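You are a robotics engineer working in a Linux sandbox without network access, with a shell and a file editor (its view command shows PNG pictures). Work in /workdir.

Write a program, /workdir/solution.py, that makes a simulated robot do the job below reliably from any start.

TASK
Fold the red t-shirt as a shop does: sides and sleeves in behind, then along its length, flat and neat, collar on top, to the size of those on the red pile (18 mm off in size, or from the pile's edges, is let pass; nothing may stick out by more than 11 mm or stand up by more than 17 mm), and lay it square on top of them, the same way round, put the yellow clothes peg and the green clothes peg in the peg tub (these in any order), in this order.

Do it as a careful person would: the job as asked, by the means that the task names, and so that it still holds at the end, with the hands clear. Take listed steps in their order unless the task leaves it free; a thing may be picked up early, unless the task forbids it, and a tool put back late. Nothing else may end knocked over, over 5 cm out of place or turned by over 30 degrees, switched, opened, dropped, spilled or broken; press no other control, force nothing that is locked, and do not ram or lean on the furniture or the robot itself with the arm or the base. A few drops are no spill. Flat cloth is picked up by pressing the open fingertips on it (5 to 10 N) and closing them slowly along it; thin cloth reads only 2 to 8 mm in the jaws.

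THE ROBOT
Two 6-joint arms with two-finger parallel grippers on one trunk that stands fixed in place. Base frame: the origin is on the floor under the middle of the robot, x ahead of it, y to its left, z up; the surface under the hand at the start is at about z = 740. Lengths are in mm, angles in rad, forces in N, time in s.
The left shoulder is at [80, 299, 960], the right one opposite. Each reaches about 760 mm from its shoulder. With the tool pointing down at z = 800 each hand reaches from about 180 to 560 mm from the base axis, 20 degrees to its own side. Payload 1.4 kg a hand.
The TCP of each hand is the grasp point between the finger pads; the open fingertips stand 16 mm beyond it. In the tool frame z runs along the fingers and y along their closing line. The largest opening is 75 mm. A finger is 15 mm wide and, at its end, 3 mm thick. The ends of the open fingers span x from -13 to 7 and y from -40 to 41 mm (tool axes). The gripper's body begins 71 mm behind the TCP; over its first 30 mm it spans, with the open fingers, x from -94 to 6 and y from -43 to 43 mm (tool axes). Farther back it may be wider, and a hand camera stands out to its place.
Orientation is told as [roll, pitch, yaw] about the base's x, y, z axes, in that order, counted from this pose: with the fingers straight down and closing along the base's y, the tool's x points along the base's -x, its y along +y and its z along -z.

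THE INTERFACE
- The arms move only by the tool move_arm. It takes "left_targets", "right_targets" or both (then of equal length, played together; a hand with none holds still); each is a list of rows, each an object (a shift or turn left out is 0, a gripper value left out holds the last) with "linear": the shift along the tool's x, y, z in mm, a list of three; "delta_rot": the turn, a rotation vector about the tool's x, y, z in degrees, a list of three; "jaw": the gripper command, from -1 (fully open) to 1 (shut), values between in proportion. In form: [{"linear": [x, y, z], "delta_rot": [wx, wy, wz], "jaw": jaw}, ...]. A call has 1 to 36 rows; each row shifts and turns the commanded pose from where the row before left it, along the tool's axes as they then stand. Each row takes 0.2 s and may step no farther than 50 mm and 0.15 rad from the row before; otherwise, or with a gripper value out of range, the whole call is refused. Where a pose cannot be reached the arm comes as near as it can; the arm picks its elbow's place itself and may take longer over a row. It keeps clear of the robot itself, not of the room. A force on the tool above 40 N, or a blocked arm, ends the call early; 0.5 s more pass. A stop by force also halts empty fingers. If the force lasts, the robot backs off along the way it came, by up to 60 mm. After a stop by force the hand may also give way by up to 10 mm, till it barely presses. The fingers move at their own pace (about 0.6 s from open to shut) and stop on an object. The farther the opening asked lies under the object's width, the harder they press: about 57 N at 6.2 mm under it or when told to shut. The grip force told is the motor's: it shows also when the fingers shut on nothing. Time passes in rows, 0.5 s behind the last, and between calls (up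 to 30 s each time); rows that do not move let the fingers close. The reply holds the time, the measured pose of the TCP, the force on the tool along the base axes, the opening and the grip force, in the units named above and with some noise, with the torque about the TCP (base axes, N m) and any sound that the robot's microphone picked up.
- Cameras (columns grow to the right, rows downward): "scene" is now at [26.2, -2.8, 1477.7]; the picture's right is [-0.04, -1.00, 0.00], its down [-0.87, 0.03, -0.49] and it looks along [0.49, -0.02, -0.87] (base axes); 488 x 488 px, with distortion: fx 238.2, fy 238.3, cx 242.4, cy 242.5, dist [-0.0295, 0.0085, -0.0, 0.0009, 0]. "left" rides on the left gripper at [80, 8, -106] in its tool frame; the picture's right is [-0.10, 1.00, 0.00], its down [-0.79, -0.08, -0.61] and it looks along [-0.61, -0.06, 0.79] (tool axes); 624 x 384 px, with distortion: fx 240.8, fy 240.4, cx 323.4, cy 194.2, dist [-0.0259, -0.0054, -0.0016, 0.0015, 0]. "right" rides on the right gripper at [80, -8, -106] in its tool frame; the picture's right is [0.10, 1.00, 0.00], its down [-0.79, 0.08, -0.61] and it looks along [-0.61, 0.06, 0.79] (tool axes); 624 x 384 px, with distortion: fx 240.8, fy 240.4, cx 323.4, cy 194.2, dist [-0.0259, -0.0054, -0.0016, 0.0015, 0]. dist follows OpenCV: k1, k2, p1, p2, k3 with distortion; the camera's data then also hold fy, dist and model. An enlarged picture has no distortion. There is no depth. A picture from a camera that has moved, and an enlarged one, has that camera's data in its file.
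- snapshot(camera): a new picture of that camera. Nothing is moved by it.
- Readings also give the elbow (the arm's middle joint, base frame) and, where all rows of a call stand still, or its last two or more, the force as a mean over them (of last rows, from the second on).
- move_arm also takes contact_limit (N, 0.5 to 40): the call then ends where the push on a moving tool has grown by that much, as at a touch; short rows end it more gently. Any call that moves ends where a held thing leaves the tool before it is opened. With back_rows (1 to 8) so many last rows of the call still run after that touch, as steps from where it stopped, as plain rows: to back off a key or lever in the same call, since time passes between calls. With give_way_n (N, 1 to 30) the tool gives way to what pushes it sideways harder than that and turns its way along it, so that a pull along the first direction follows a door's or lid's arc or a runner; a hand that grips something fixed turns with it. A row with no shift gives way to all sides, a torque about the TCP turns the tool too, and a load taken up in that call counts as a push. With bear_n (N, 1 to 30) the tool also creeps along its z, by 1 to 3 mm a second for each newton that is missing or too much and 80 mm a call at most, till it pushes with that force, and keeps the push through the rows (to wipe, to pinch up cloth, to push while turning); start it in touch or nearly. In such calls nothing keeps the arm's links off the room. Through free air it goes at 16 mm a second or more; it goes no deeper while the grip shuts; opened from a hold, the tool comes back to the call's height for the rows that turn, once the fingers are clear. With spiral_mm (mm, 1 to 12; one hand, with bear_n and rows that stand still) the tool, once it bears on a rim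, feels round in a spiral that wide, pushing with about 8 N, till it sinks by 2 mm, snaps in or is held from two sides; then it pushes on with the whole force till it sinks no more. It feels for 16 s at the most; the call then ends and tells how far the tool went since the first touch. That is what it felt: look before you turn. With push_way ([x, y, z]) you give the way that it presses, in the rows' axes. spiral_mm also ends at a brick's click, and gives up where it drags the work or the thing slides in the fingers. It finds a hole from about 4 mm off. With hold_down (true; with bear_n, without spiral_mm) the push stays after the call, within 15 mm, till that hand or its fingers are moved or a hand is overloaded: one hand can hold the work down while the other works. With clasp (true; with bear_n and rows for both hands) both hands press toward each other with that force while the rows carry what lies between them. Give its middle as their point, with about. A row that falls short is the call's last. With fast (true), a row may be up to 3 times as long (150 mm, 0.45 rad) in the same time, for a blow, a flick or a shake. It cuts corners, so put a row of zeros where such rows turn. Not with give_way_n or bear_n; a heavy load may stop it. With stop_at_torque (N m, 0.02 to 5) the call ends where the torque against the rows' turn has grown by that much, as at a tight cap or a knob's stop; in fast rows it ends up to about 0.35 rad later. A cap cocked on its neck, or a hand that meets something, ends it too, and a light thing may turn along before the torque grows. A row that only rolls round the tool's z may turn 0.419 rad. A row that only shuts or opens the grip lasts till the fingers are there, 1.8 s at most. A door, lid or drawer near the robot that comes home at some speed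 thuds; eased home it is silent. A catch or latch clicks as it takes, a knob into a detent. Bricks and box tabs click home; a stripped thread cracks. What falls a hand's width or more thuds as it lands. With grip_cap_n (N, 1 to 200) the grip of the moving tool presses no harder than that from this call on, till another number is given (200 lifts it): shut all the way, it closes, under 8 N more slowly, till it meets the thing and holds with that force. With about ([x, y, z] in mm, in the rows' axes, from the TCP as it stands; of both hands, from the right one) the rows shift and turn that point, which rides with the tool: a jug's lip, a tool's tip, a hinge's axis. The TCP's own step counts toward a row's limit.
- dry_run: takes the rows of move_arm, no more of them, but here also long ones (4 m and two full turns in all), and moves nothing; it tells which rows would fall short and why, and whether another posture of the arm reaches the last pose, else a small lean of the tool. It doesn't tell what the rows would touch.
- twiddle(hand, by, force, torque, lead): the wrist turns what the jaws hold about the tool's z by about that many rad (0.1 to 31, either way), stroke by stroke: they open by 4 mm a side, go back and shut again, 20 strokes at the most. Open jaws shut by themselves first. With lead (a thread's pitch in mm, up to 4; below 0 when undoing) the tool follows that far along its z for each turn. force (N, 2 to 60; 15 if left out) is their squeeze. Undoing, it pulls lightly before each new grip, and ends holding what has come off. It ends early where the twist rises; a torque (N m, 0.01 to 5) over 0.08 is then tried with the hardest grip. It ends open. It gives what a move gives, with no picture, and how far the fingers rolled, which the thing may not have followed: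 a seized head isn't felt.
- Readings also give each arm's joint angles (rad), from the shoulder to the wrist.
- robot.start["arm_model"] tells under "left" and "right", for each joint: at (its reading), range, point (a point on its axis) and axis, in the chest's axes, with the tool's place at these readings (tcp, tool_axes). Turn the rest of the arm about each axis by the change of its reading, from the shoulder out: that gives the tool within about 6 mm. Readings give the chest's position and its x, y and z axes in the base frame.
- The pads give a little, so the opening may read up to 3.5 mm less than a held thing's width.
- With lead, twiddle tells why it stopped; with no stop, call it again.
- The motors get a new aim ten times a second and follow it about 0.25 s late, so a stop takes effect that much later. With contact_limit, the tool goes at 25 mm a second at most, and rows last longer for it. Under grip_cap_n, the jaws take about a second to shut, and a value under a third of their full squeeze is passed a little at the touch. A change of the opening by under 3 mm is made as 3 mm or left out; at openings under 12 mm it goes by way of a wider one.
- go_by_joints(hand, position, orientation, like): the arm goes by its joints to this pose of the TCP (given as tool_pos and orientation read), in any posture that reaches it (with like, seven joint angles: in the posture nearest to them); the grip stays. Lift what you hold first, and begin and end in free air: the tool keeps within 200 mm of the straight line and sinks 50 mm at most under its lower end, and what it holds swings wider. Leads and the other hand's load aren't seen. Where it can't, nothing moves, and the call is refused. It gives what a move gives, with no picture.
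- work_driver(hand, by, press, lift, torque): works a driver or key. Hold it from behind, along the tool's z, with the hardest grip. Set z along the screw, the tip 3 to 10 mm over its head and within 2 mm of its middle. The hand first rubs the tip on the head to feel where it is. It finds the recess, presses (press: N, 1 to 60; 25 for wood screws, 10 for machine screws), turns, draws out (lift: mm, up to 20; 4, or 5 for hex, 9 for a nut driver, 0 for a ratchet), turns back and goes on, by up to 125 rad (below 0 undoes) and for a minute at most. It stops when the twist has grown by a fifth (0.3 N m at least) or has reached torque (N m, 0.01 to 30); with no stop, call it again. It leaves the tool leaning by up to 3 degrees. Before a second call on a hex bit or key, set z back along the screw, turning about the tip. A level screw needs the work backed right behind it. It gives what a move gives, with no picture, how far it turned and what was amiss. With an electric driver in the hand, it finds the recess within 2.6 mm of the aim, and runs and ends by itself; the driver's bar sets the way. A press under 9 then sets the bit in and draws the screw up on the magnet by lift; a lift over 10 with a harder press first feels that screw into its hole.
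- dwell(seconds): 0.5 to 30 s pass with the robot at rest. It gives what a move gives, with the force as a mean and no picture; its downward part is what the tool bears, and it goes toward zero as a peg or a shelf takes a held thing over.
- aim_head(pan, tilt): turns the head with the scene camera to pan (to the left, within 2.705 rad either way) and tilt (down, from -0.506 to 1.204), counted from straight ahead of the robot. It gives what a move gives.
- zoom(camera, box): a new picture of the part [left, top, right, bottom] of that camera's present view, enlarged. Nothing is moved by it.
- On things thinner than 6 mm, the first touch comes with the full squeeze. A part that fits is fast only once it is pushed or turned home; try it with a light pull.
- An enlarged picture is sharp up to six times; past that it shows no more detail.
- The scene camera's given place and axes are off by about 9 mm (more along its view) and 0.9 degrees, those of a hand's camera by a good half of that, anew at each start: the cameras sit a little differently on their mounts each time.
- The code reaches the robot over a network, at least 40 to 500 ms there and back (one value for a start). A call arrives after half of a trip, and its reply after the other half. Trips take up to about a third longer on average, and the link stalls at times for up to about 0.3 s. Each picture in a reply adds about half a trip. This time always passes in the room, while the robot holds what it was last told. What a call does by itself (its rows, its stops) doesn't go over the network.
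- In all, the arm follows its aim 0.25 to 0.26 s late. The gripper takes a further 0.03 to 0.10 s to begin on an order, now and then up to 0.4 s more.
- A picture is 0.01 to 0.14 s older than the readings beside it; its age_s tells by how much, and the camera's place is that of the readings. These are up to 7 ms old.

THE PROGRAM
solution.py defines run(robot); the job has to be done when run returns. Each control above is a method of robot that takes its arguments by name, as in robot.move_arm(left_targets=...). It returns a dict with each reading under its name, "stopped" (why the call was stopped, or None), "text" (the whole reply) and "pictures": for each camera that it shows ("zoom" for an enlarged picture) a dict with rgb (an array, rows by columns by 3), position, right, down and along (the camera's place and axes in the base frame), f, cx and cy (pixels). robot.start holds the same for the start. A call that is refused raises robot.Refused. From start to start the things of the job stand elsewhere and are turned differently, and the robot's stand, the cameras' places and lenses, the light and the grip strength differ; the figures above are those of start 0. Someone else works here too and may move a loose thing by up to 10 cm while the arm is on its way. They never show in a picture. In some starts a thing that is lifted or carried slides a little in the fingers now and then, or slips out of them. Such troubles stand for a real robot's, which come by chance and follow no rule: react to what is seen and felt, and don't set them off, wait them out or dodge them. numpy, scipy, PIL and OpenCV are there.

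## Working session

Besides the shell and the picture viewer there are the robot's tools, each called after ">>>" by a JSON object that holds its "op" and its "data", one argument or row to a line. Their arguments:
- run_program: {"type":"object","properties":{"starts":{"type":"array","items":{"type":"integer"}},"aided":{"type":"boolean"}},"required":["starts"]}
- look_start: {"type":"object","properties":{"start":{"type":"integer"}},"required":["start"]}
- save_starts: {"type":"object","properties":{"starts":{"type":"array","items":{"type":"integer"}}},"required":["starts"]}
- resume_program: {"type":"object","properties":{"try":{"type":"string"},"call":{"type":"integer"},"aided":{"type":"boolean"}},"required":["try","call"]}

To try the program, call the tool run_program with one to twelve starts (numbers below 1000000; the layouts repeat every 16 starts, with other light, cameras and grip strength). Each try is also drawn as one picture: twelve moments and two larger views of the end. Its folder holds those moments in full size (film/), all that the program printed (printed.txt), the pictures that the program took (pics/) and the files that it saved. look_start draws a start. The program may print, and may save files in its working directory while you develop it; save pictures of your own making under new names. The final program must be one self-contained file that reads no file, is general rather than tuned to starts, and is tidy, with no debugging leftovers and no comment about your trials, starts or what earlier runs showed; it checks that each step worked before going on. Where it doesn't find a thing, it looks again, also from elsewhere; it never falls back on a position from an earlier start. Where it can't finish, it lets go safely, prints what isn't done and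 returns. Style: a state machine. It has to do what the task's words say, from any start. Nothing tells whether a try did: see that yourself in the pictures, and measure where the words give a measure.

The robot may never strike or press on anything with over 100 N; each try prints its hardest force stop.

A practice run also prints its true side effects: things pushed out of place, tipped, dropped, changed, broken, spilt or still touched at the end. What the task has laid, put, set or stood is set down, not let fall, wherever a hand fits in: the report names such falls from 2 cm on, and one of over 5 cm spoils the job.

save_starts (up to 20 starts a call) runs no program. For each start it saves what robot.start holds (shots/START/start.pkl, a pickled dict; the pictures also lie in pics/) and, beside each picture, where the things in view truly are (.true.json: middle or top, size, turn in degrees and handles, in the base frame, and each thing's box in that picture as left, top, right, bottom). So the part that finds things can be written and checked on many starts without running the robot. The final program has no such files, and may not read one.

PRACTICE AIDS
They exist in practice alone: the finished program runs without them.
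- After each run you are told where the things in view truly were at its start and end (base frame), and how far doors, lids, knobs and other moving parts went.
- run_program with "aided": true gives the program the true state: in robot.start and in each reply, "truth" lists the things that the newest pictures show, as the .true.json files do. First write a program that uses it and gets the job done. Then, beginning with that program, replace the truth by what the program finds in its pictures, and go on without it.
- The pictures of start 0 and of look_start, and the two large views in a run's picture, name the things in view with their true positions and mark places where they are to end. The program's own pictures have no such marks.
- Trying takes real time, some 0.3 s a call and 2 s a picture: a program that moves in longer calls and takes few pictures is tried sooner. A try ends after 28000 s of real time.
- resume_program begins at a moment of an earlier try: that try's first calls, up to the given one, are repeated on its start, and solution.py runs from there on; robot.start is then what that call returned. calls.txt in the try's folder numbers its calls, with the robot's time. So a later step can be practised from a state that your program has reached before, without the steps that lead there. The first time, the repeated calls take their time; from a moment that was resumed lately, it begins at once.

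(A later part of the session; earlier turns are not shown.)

>>> {"op": "run_program", "data": {
  "starts": [2,5,6,11,12,3,13,7,9,10,14,4],
  "aided": true
}}

```text
start 2: the program ran to its end; ended at 218 s after 157 calls; force stops 1, the hardest at 40 N; side effects: none; picture: runs/037_start2/film.png
truly, at the start (base frame, mm): red t-shirt middle [507.0, -250.0, 742.0], its own corners (two of the hem, then the upper outer ends) [[242.0, -75.0, 742.0], [253.0, -439.0, 743.0], [641.0, -521.0, 742.0], [626.0, 28.0, 742.0]], the middle of its top edge [731.0, -244.0, 742.0], 100% lying open; yellow clothes peg middle [382.0, 193.0, 748.0], turned 110.0 degrees; tub top [485.0, 140.0, 744.0], turned -90.0 degrees; green clothes peg middle [364.0, -13.0, 748.0], turned -179.0 degrees; peg tub middle [485.0, 140.0, 760.0], turned -90.0 degrees
truly, at the end (base frame, mm): red t-shirt middle [507.0, -250.0, 742.0], its own corners (two of the hem, then the upper outer ends) [[242.0, -75.0, 742.0], [253.0, -439.0, 743.0], [641.0, -521.0, 742.0], [626.0, 28.0, 742.0]], the middle of its top edge [731.0, -244.0, 742.0], 100% lying open; yellow clothes peg middle [382.0, 193.0, 748.0], turned 110.0 degrees; tub top [485.0, 140.0, 744.0], turned -90.0 degrees; green clothes peg middle [364.0, -13.0, 748.0], turned -179.0 degrees; peg tub middle [485.0, 140.0, 760.0], turned -90.0 degrees; folded red t-shirt middle [455.0, -680.0, 771.0], turned -90.0 degrees; folded red t-shirt middle [453.0, -689.0, 750.0], turned -93.0 degrees
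test_drags: stopped in row 3 (right hand): the force on the tool passed its limit at 40 N (the readings are from after the stop); the commanded pose is now the me
t 217.4 undone ['shirt', 'green', 'yellow']

start 5: the program ran to its end; ended at 193 s after 165 calls; force stops 0; side effects: none; picture: runs/037_start5/film.png
truly, at the start (base frame, mm): red t-shirt middle [524.0, -289.0, 742.0], its own corners (two of the hem, then the upper outer ends) [[270.0, -99.0, 742.0], [259.0, -464.0, 743.0], [642.0, -567.0, 743.0], [659.0, -19.0, 742.0]], the middle of its top edge [748.0, -296.0, 742.0], 100% lying open; yellow clothes peg middle [337.0, 168.0, 748.0], turned -113.0 degrees; tub top [535.0, 90.0, 744.0], turned -90.0 degrees; green clothes peg middle [391.0, 12.0, 748.0], turned 108.0 degrees; peg tub middle [535.0, 90.0, 760.0], turned -90.0 degrees
truly, at the end (base frame, mm): red t-shirt middle [524.0, -289.0, 742.0], its own corners (two of the hem, then the upper outer ends) [[270.0, -99.0, 742.0], [259.0, -464.0, 742.0], [642.0, -567.0, 742.0], [659.0, -19.0, 742.0]], the middle of its top edge [748.0, -296.0, 742.0], 100% lying open; yellow clothes peg middle [337.0, 168.0, 748.0], turned -113.0 degrees; tub top [535.0, 90.0, 744.0], turned -90.0 degrees; green clothes peg middle [391.0, 12.0, 748.0], turned 108.0 degrees; folded red t-shirt middle [460.0, -711.0, 771.0], turned -101.0 degrees; folded red t-shirt middle [460.0, -705.0, 750.0], turned -105.0 degrees; peg tub middle [535.0, 90.0, 760.0], turned -90.0 degrees
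t 193.0 undone ['shirt', 'green', 'yellow']

start 6: the program ran to its end; ended at 229 s after 171 calls; force stops 0; side effects: none; picture: runs/037_start6/film.png
truly, at the start (base frame, mm): red t-shirt middle [444.0, -245.0, 742.0], its own corners (two of the hem, then the upper outer ends) [[184.0, -63.0, 742.0], [184.0, -427.0, 743.0], [571.0, -520.0, 743.0], [571.0, 29.0, 743.0]], the middle of its top edge [668.0, -245.0, 742.0], 100% lying open; yellow clothes peg middle [217.0, 217.0, 748.0], turned -1.0 degrees; tub top [435.0, 140.0, 744.0], turned -90.0 degrees; green clothes peg middle [281.0, 74.0, 748.0], turned 4.0 degrees; peg tub middle [435.0, 140.0, 760.0], turned -90.0 degrees
truly, at the end (base frame, mm): red t-shirt middle [444.0, -245.0, 742.0], its own corners (two of the hem, then the upper outer ends) [[184.0, -63.0, 742.0], [184.0, -427.0, 743.0], [571.0, -520.0, 743.0], [571.0, 29.0, 743.0]], the middle of its top edge [668.0, -245.0, 742.0], 100% lying open; yellow clothes peg middle [217.0, 217.0, 748.0], turned -1.0 degrees; tub top [435.0, 140.0, 744.0], turned -90.0 degrees; green clothes peg middle [281.0, 74.0, 748.0], turned 4.0 degrees; peg tub middle [435.0, 140.0, 760.0], turned -90.0 degrees; folded red t-shirt middle [444.0, -675.0, 771.0], turned -79.0 degrees; folded red t-shirt middle [448.0, -676.0, 750.0], turned -81.0 degrees
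t 228.4 undone ['shirt', 'green', 'yellow']

start 11: the program ran to its end; ended at 197 s after 161 calls; force stops 0; side effects: none; picture: runs/037_start11/film.png
truly, at the start (base frame, mm): red t-shirt middle [494.0, -245.0, 742.0], its own corners (two of the hem, then the upper outer ends) [[234.0, -63.0, 742.0], [234.0, -427.0, 743.0], [621.0, -520.0, 743.0], [621.0, 29.0, 743.0]], the middle of its top edge [718.0, -245.0, 742.0], 100% lying open; yellow clothes peg middle [349.0, 176.0, 748.0], turned -128.0 degrees; tub top [485.0, 140.0, 744.0], turned -90.0 degrees; green clothes peg middle [269.0, 12.0, 748.0], turned 141.0 degrees; peg tub middle [485.0, 140.0, 760.0], turned -90.0 degrees
truly, at the end (base frame, mm): red t-shirt middle [494.0, -245.0, 742.0], its own corners (two of the hem, then the upper outer ends) [[234.0, -63.0, 742.0], [234.0, -427.0, 743.0], [621.0, -520.0, 743.0], [621.0, 29.0, 743.0]], the middle of its top edge [718.0, -245.0, 742.0], 100% lying open; yellow clothes peg middle [349.0, 176.0, 748.0], turned -128.0 degrees; tub top [485.0, 140.0, 744.0], turned -90.0 degrees; green clothes peg middle [269.0, 12.0, 748.0], turned 141.0 degrees; peg tub middle [485.0, 140.0, 760.0], turned -90.0 degrees; folded red t-shirt middle [488.0, -668.0, 771.0], turned -79.0 degrees; folded red t-shirt middle [490.0, -669.0, 750.0], turned -82.0 degrees
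t 197.4 undone ['shirt', 'green', 'yellow']

start 12: the program ran to its end; ended at 169 s after 141 calls; force stops 0; side effects: none; picture: runs/037_start12/film.png
truly, at the start (base frame, mm): red t-shirt middle [544.0, -195.0, 742.0], its own corners (two of the hem, then the upper outer ends) [[284.0, -13.0, 742.0], [284.0, -377.0, 743.0], [671.0, -470.0, 743.0], [671.0, 79.0, 743.0]], the middle of its top edge [768.0, -195.0, 742.0], 100% lying open; yellow clothes peg middle [299.0, 234.0, 748.0], turned 112.0 degrees; tub top [486.0, 226.0, 744.0], turned 57.0 degrees; green clothes peg middle [440.0, 34.0, 748.0], turned 178.0 degrees; peg tub middle [486.0, 226.0, 760.0], turned 57.0 degrees
truly, at the end (base frame, mm): red t-shirt middle [544.0, -195.0, 742.0], its own corners (two of the hem, then the upper outer ends) [[284.0, -13.0, 742.0], [284.0, -377.0, 743.0], [671.0, -470.0, 743.0], [671.0, 79.0, 743.0]], the middle of its top edge [768.0, -195.0, 742.0], 100% lying open; yellow clothes peg middle [299.0, 234.0, 748.0], turned 112.0 degrees; tub top [486.0, 226.0, 744.0], turned 57.0 degrees; green clothes peg middle [440.0, 34.0, 748.0], turned 178.0 degrees; peg tub middle [486.0, 226.0, 760.0], turned 57.0 degrees; folded red t-shirt middle [544.0, -597.0, 750.0], turned -93.0 degrees; folded red t-shirt middle [604.0, -586.0, 771.0], turned -93.0 degrees
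t 168.9 undone ['shirt', 'green', 'yellow']

start 3: the program ran to its end; ended at 201 s after 182 calls; force stops 0; side effects: none; picture: runs/037_start3/film.png
truly, at the start (base frame, mm): red t-shirt middle [494.0, -245.0, 742.0], its own corners (two of the hem, then the upper outer ends) [[234.0, -63.0, 742.0], [234.0, -427.0, 743.0], [621.0, -520.0, 743.0], [621.0, 29.0, 743.0]], the middle of its top edge [718.0, -245.0, 742.0], 100% lying open; yellow clothes peg middle [335.0, 137.0, 748.0], turned -81.0 degrees; tub top [485.0, 140.0, 744.0], turned -90.0 degrees; green clothes peg middle [342.0, 43.0, 748.0], turned -178.0 degrees; peg tub middle [485.0, 140.0, 760.0], turned -90.0 degrees
truly, at the end (base frame, mm): red t-shirt middle [494.0, -245.0, 742.0], its own corners (two of the hem, then the upper outer ends) [[234.0, -63.0, 742.0], [234.0, -427.0, 743.0], [621.0, -520.0, 743.0], [621.0, 29.0, 743.0]], the middle of its top edge [718.0, -245.0, 742.0], 100% lying open; yellow clothes peg middle [335.0, 137.0, 748.0], turned -81.0 degrees; tub top [485.0, 140.0, 744.0], turned -90.0 degrees; green clothes peg middle [342.0, 43.0, 748.0], turned -178.0 degrees; folded red t-shirt middle [428.0, -637.0, 771.0], turned -79.0 degrees; peg tub middle [485.0, 140.0, 760.0], turned -90.0 degrees; folded red t-shirt middle [419.0, -641.0, 750.0], turned -82.0 degrees
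t 200.9 undone ['shirt', 'green', 'yellow']

start 13: the program ran to its end; ended at 168 s after 153 calls; force stops 0; side effects: none; picture: runs/037_start13/film.png
truly, at the start (base frame, mm): red t-shirt middle [494.0, -245.0, 742.0], its own corners (two of the hem, then the upper outer ends) [[234.0, -63.0, 742.0], [234.0, -427.0, 743.0], [621.0, -520.0, 743.0], [621.0, 29.0, 743.0]], the middle of its top edge [718.0, -245.0, 742.0], 100% lying open; yellow clothes peg middle [330.0, 168.0, 748.0], turned -107.0 degrees; tub top [485.0, 140.0, 744.0], turned -90.0 degrees; green clothes peg middle [379.0, 36.0, 748.0], turned -4.0 degrees; peg tub middle [485.0, 140.0, 760.0], turned -90.0 degrees
truly, at the end (base frame, mm): red t-shirt middle [494.0, -245.0, 742.0], its own corners (two of the hem, then the upper outer ends) [[234.0, -63.0, 742.0], [234.0, -427.0, 743.0], [621.0, -520.0, 742.0], [621.0, 29.0, 742.0]], the middle of its top edge [718.0, -245.0, 742.0], 100% lying open; yellow clothes peg middle [330.0, 168.0, 748.0], turned -107.0 degrees; tub top [485.0, 140.0, 744.0], turned -90.0 degrees; green clothes peg middle [379.0, 36.0, 748.0], turned -4.0 degrees; folded red t-shirt middle [357.0, -594.0, 771.0], turned -96.0 degrees; folded red t-shirt middle [355.0, -607.0, 750.0], turned -98.0 degrees; peg tub middle [485.0, 140.0, 760.0], turned -90.0 degrees
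return_pile: the pile is not back in its place
return_pile: the pile is not back in its place
t 168.2 undone ['shirt', 'green', 'yellow']

start 7: the program ran to its end; ended at 175 s after 143 calls; force stops 0; side effects: none; picture: runs/037_start7/film.png
truly, at the start (base frame, mm): red t-shirt middle [459.0, -194.0, 742.0], its own corners (two of the hem, then the upper outer ends) [[196.0, -17.0, 742.0], [203.0, -382.0, 743.0], [591.0, -466.0, 743.0], [580.0, 83.0, 742.0]], the middle of its top edge [683.0, -189.0, 742.0], 100% lying open; yellow clothes peg middle [282.0, 242.0, 748.0], turned 173.0 degrees; tub top [435.0, 190.0, 744.0], turned -90.0 degrees; green clothes peg middle [350.0, 44.0, 748.0], turned -141.0 degrees; peg tub middle [435.0, 190.0, 760.0], turned -90.0 degrees
truly, at the end (base frame, mm): red t-shirt middle [459.0, -194.0, 742.0], its own corners (two of the hem, then the upper outer ends) [[196.0, -17.0, 742.0], [203.0, -382.0, 743.0], [591.0, -466.0, 742.0], [580.0, 83.0, 742.0]], the middle of its top edge [683.0, -189.0, 742.0], 100% lying open; yellow clothes peg middle [282.0, 242.0, 748.0], turned 173.0 degrees; tub top [435.0, 190.0, 744.0], turned -90.0 degrees; green clothes peg middle [350.0, 44.0, 748.0], turned -141.0 degrees; folded red t-shirt middle [373.0, -593.0, 771.0], turned -108.0 degrees; peg tub middle [435.0, 190.0, 760.0], turned -90.0 degrees; folded red t-shirt middle [366.0, -598.0, 750.0], turned -108.0 degrees
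t 175.3 undone ['shirt', 'green', 'yellow']

start 9: the program ran to its end; ended at 179 s after 143 calls; force stops 0; side effects: none; picture: runs/037_start9/film.png
truly, at the start (base frame, mm): red t-shirt middle [454.0, -89.0, 742.0], its own corners (two of the hem, then the upper outer ends) [[186.0, 82.0, 742.0], [203.0, -283.0, 743.0], [593.0, -357.0, 742.0], [568.0, 191.0, 742.0]], the middle of its top edge [678.0, -79.0, 742.0], 100% lying open; yellow clothes peg middle [219.0, 344.0, 748.0], turned -113.0 degrees; tub top [435.0, 290.0, 744.0], turned -90.0 degrees; green clothes peg middle [264.0, 244.0, 748.0], turned 26.0 degrees; peg tub middle [435.0, 290.0, 760.0], turned -90.0 degrees
truly, at the end (base frame, mm): red t-shirt middle [454.0, -89.0, 742.0], its own corners (two of the hem, then the upper outer ends) [[186.0, 82.0, 742.0], [203.0, -283.0, 743.0], [593.0, -357.0, 742.0], [568.0, 191.0, 742.0]], the middle of its top edge [678.0, -79.0, 742.0], 100% lying open; yellow clothes peg middle [219.0, 344.0, 748.0], turned -113.0 degrees; tub top [435.0, 290.0, 744.0], turned -90.0 degrees; green clothes peg middle [264.0, 244.0, 748.0], turned 26.0 degrees; folded red t-shirt middle [354.0, -473.0, 771.0], turned -73.0 degrees; peg tub middle [435.0, 290.0, 760.0], turned -90.0 degrees; folded red t-shirt middle [358.0, -466.0, 750.0], turned -76.0 degrees
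t 179.1 undone ['shirt', 'green', 'yellow']

start 10: the program ran to its end; ended at 136 s after 119 calls; force stops 1, the hardest at 40 N; side effects: none; picture: runs/037_start10/film.png
truly, at the start (base frame, mm): red t-shirt middle [444.0, -245.0, 742.0], its own corners (two of the hem, then the upper outer ends) [[184.0, -63.0, 742.0], [184.0, -427.0, 743.0], [571.0, -520.0, 743.0], [571.0, 29.0, 743.0]], the middle of its top edge [668.0, -245.0, 742.0], 100% lying open; yellow clothes peg middle [241.0, 176.0, 748.0], turned 33.0 degrees; tub top [435.0, 140.0, 744.0], turned -90.0 degrees; green clothes peg middle [301.0, 75.0, 748.0], turned -15.0 degrees; peg tub middle [435.0, 140.0, 760.0], turned -90.0 degrees
truly, at the end (base frame, mm): red t-shirt middle [444.0, -245.0, 742.0], its own corners (two of the hem, then the upper outer ends) [[184.0, -63.0, 742.0], [184.0, -427.0, 743.0], [571.0, -520.0, 743.0], [571.0, 29.0, 743.0]], the middle of its top edge [668.0, -245.0, 742.0], 100% lying open; yellow clothes peg middle [241.0, 176.0, 748.0], turned 33.0 degrees; tub top [435.0, 140.0, 744.0], turned -90.0 degrees; green clothes peg middle [301.0, 75.0, 748.0], turned -15.0 degrees; folded red t-shirt middle [340.0, -651.0, 771.0], turned -74.0 degrees; peg tub middle [435.0, 140.0, 760.0], turned -90.0 degrees; folded red t-shirt middle [343.0, -652.0, 750.0], turned -77.0 degrees
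test_drags: stopped in row 3 (right hand): the force on the tool passed its limit at 40 N (the readings are from after the stop); the commanded pose is now the me
t 136.4 undone ['shirt', 'green', 'yellow']

start 14: the program ran to its end; ended at 170 s after 143 calls; force stops 0; side effects: none; picture: runs/037_start14/film.png
truly, at the start (base frame, mm): red t-shirt middle [452.0, -103.0, 742.0], its own corners (two of the hem, then the upper outer ends) [[196.0, 84.0, 742.0], [189.0, -281.0, 743.0], [573.0, -380.0, 743.0], [584.0, 169.0, 742.0]], the middle of its top edge [676.0, -108.0, 742.0], 100% lying open; yellow clothes peg middle [323.0, 427.0, 748.0], turned -7.0 degrees; tub top [435.0, 290.0, 744.0], turned -90.0 degrees; green clothes peg middle [373.0, 141.0, 748.0], turned -29.0 degrees; peg tub middle [435.0, 290.0, 760.0], turned -90.0 degrees
truly, at the end (base frame, mm): red t-shirt middle [452.0, -103.0, 742.0], its own corners (two of the hem, then the upper outer ends) [[196.0, 84.0, 742.0], [189.0, -281.0, 743.0], [573.0, -380.0, 743.0], [584.0, 169.0, 742.0]], the middle of its top edge [676.0, -108.0, 742.0], 100% lying open; yellow clothes peg middle [323.0, 427.0, 748.0], turned -7.0 degrees; green clothes peg middle [373.0, 141.0, 748.0], turned -29.0 degrees; folded red t-shirt middle [348.0, -505.0, 771.0], turned -82.0 degrees; folded red t-shirt middle [355.0, -503.0, 750.0], turned -85.0 degrees; peg tub middle [435.0, 290.0, 760.0], turned -90.0 degrees
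t 170.4 undone ['shirt', 'green', 'yellow']

start 4: the program ran to its end; ended at 144 s after 133 calls; force stops 0; side effects: none; picture: runs/037_start4/film.png
truly, at the start (base frame, mm): red t-shirt middle [494.0, -295.0, 742.0], its own corners (two of the hem, then the upper outer ends) [[234.0, -113.0, 742.0], [234.0, -477.0, 743.0], [621.0, -569.0, 743.0], [621.0, -21.0, 743.0]], the middle of its top edge [718.0, -295.0, 742.0], 100% lying open; yellow clothes peg middle [322.0, 144.0, 748.0], turned -77.0 degrees; tub top [485.0, 90.0, 744.0], turned -90.0 degrees; green clothes peg middle [310.0, 54.0, 748.0], turned -146.0 degrees; peg tub middle [485.0, 90.0, 760.0], turned -90.0 degrees
truly, at the end (base frame, mm): red t-shirt middle [494.0, -295.0, 742.0], its own corners (two of the hem, then the upper outer ends) [[234.0, -113.0, 742.0], [234.0, -477.0, 743.0], [621.0, -569.0, 742.0], [621.0, -21.0, 742.0]], the middle of its top edge [718.0, -295.0, 742.0], 100% lying open; yellow clothes peg middle [322.0, 144.0, 748.0], turned -77.0 degrees; tub top [485.0, 90.0, 744.0], turned -90.0 degrees; green clothes peg middle [310.0, 54.0, 748.0], turned -146.0 degrees; folded red t-shirt middle [405.0, -725.0, 771.0], turned -92.0 degrees; folded red t-shirt middle [395.0, -729.0, 750.0], turned -95.0 degrees; peg tub middle [485.0, 90.0, 760.0], turned -90.0 degrees
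t 143.5 undone ['shirt', 'green', 'yellow']
```

```bash
cd /workdir; ls; ls dev; for d in runs/037_start*; do echo "== $d"; grep -E '^(PROBE|shove|home off|TROUBLE)' $d/log.txt | cut -c1-220; done
```

```text
dev
pics
runs
shots
solution.py
start0
build.py
cal.py
cal2.pkl
cal2.py
cal3.py
cal4.py
clear.py
clear2.py
devlog.py
e1.py
e10.py
e11.py
e12.py
e13.py
e14.py
e15.py
e2.py
e3.py
e4.py
e5.py
e6.py
e7.py
e8.py
e9.py
f1_core.py
f2_see.py
f3_hands.py
f4_job.py
fake.py
kin.py
lanev.py
layouts.py
ld.py
lib0.py
lib1.py
m2.py
mk.py
mont.py
o_base.py
o_cyc.py
o_dry.py
o_dry2.py
o_lay.py
o_plain.py
o_var.py
old
onpile.py
p1_core.py
p2_cloth.py
piles.py
rect.py
sides.py
strips.py
sumr.py
t_cal.py
t_fake.py
t_ik.py
t_pile.py
t_probe.py
t_reach.py
t_reg.py
t_see.py
t_sh.py
tmpl.py
tops.py
== runs/037_start10
PROBE flat y barred
TROUBLE test_drags stopped in row 3 (right hand): the force on the tool passed its limit at 40 N (the readings are from after the stop); the commanded pose is now the measured one
home off [-0.1  0.2] 0.08956414167534085
== runs/037_start11
PROBE flat x [ 330. -687.] nominal 5.1 [(17.9, 0.9), (12.5, 0.4), (7.6, 4.3), (6.3, 7.4)]
PROBE sloped x [ 330. -687.] nominal 4.4 [(17.0, 0.1), (13.8, 0.8), (8.9, 6.1), (7.9, 11.0)]
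PROBE flat y barred
PROBE sloped y [ 473. -503.] nominal 4.4 [(17.4, 0.8), (12.0, 0.0), (6.8, 3.3), (6.2, 7.1)]
home off [-142.8   17.2] 3.137075333175209
shove 0.4 [ 349.8 -656.4] turned 0 ahead 142 10 10 to [ 491.3 -641.4] 5.5
shoved [6.  1.6 7. ] [-1.2  1.2  0.5] [-0.1 -1.7  0.5]
home off [  3.  -13.3] 3.5166297707477483
== runs/037_start12
PROBE flat x barred
PROBE sloped x [ 444. -579.] nominal 4.4 [(14.3, 2.2), (13.0, 1.3), (7.9, 6.8), (7.4, 11.6)]
PROBE flat y barred
PROBE sloped y barred
home off [-254.7  -52. ] 4.149149757859989
shove -0.6 [ 350.  -604.7] turned 0 ahead 256 18 18 to [ 606.1 -605.3] -5.8
shoved [17.1 -3.6 13.4] [0.4 0.  1. ] [-1.5 -3.6  1.3]
home off [ 6.1 24.7] 8.770034758940367
shove barred
== runs/037_start13
PROBE flat y [ 412. -453.] nominal 5.1 [(16.3, 1.4), (12.4, 0.0), (6.9, 3.2), (5.1, 7.7)]
PROBE sloped y [ 412. -453.] nominal 4.4 [(16.3, 0.8), (10.3, 0.2), (7.5, 5.4), (6.7, 9.0)]
home off [-40.6  -0.7] 3.991570817836132
shove barred
TROUBLE return_pile the pile is not back in its place
home off [-40.6  -0.7] 4.051965601372929
shove barred
TROUBLE return_pile the pile is not back in its place
== runs/037_start14
PROBE flat y [ 340. -359.] nominal 5.1 [(15.6, -0.3), (12.5, 0.1), (5.7, 5.1), (4.3, 10.0)]
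PROBE sloped y [ 340. -359.] nominal 4.4 [(16.1, -0.5), (12.0, -0.2), (6.8, 6.7), (6.0, 11.9)]
home off [ 0.2 49.3] -0.0674691137939749
shove 0.4 [ 350.4 -461.5] turned 274 ahead 49 4 4 to [ 358.  -510.1] 5.7
shoved [-2.5 -3.8  2.3] [-2.2  1.   1.6] [-1.2 -0.1 -0.8]
home off [-13.2   6.1] 2.2685860163917573
== runs/037_start2
PROBE flat x [ 273. -700.] nominal 5.1 [(17.6, 1.1), (12.2, -0.1), (9.9, 5.7), (8.2, 10.4)]
PROBE sloped x [ 273. -700.] nominal 4.4 [(17.9, 1.0), (12.2, 0.7), (10.5, 7.2), (10.1, 10.5)]
PROBE flat y [ 445. -544.] nominal 5.1 [(15.7, 1.1), (11.4, 0.3), (6.2, 3.4), (5.0, 8.4)]
TROUBLE test_drags stopped in row 3 (right hand): the force on the tool passed its limit at 40 N (the readings are from after the stop); the commanded pose is now the measured one
home off [-0.1 -0.1] -0.061450109664868434
== runs/037_start3
PROBE flat x [ 252. -664.] nominal 5.1 [(15.2, 0.0), (11.1, 0.6), (10.6, 6.1), (9.3, 10.6)]
PROBE sloped x [ 252. -664.] nominal 4.4 [(14.9, 0.7), (12.2, 1.7), (11.8, 7.8), (10.6, 12.7)]
PROBE flat y [ 414. -496.] nominal 5.1 [(14.4, 1.2), (9.9, 0.7), (5.8, 4.5), (5.0, 8.5)]
PROBE sloped y [ 414. -496.] nominal 4.4 [(15.4, 1.6), (9.0, 0.0), (6.9, 5.4), (6.5, 8.4)]
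home off [-66.7  -1.6] 2.766863825459655
shove -0.6 [ 352.3 -652. ] turned 0 ahead 67 5 5 to [ 418.9 -648.2] 1.9
shoved [-70.2  -9.9  -4.9] [-18.5  -0.2  12.9] [ 1.6 13.2 -9.1]
home off [-38.9  -2.3] 1.6686683179313484
shove -0.6 [ 380.1 -651.8] turned 0 ahead 39 3 3 to [ 419.  -649.6] 1.9
shoved [8.  0.8 2.4] [ 0.  -1.2 -0.4] [-0.1 -1.5  1.3]
home off [25.2  9. ] 9.532965287813113
shove barred
== runs/037_start4
PROBE flat y barred
PROBE sloped y [ 360. -578.] nominal 4.4 [(15.8, 0.3), (13.9, 0.6), (7.7, 4.7), (6.5, 10.0)]
home off [-14.  126.6] -0.34398483130468827
shove -0.6 [ 344.4 -602.3] turned 274 ahead 127 9 9 to [ 352.2 -729.3] -2.8
shoved [ 0.5 -9.4  7.6] [ 0.5  0.8 -0.1] [-2.5 -0.3 -0.7]
home off [35.1 -1.7] -0.2152264013740316
shove barred
== runs/037_start5
PROBE flat x barred
PROBE sloped x [ 310. -641.] nominal 4.4 [(16.0, 0.3), (10.8, 0.7), (10.0, 7.3), (9.3, 15.6)]
PROBE flat y [ 523. -549.] nominal 5.1 [(14.7, 0.0), (7.5, -0.4), (5.5, 3.4), (4.6, 7.4)]
PROBE sloped y [ 523. -549.] nominal 4.4 [(15.2, 0.7), (12.8, -0.1), (8.0, 2.8), (6.6, 6.5)]
home off [-108.   -55.5] 1.9144211794558603
shove -0.6 [ 348.5 -704.3] turned 0 ahead 109 8 8 to [ 453.3 -733.7] -16.3
shoved [11.  -6.3  8.3] [0.4 0.6 1. ] [-1.9 -2.   1.1]
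home off [ 12.1 -25.6] 9.593225013173418
shove barred
== runs/037_start6
PROBE flat x [ 263. -684.] nominal 5.1 [(16.4, 0.4), (14.2, 0.0), (9.7, 4.9), (8.3, 9.2)]
PROBE sloped x [ 263. -684.] nominal 4.4 [(15.3, 0.0), (11.6, 1.4), (11.2, 7.2), (10.0, 11.9)]
PROBE flat y [ 426. -519.] nominal 5.1 [(17.8, 0.3), (11.8, 0.3), (6.9, 4.1), (5.5, 9.1)]
PROBE sloped y [ 426. -519.] nominal 4.4 [(16.4, 0.6), (10.6, 1.4), (8.0, 4.7), (7.5, 8.3)]
home off [-78.9   0.5] 3.6040167393541656
shove 0.4 [ 350.4 -671.8] turned 0 ahead 79 6 6 to [ 429.2 -669.1] 1.3
shoved [6.9 2.7 1.3] [ 0.6 -0.8 -0.5] [ 0.1 -1.1  0.7]
home off [  8. -10.] 9.931001121047109
== runs/037_start7
PROBE flat y [ 384. -433.] nominal 5.1 [(14.9, 0.8), (10.8, 0.7), (7.5, 4.4), (6.7, 9.9)]
PROBE sloped y [ 384. -433.] nominal 4.4 [(14.9, 1.2), (9.7, -0.2), (8.7, 4.8), (8.2, 10.0)]
home off [-13.4  60.3] -0.07844490413111423
shove 0.4 [ 353.  -520.8] turned 274 ahead 61 5 5 to [ 347.3 -581.7] -10.9
shoved [-2.1 -7.2  5. ] [ 0.4  0.1 -0.1] [-1.6  0.5 -0.4]
home off [27.   1.1] -5.898532026718299
shove barred
== runs/037_start9
PROBE flat y [ 332. -319.] nominal 5.1 [(14.2, 0.4), (9.1, 0.2), (5.5, 6.0), (4.9, 11.9)]
PROBE sloped y [ 332. -319.] nominal 4.4 [(15.0, 1.1), (10.4, 0.5), (7.4, 8.4), (6.8, 14.0)]
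home off [13.5 53.6] 0.7952397159178519
shove 0.4 [ 368.7 -410.7] turned 274 ahead 52 4 4 to [ 384.6 -460.6] 14.0
shoved [ 0.8 -4.6  4.1] [-1.1  0.8  1.9] [-1.2 -0.7 -0.7]
home off [-8.3  2.2] 4.4681569217279655
```

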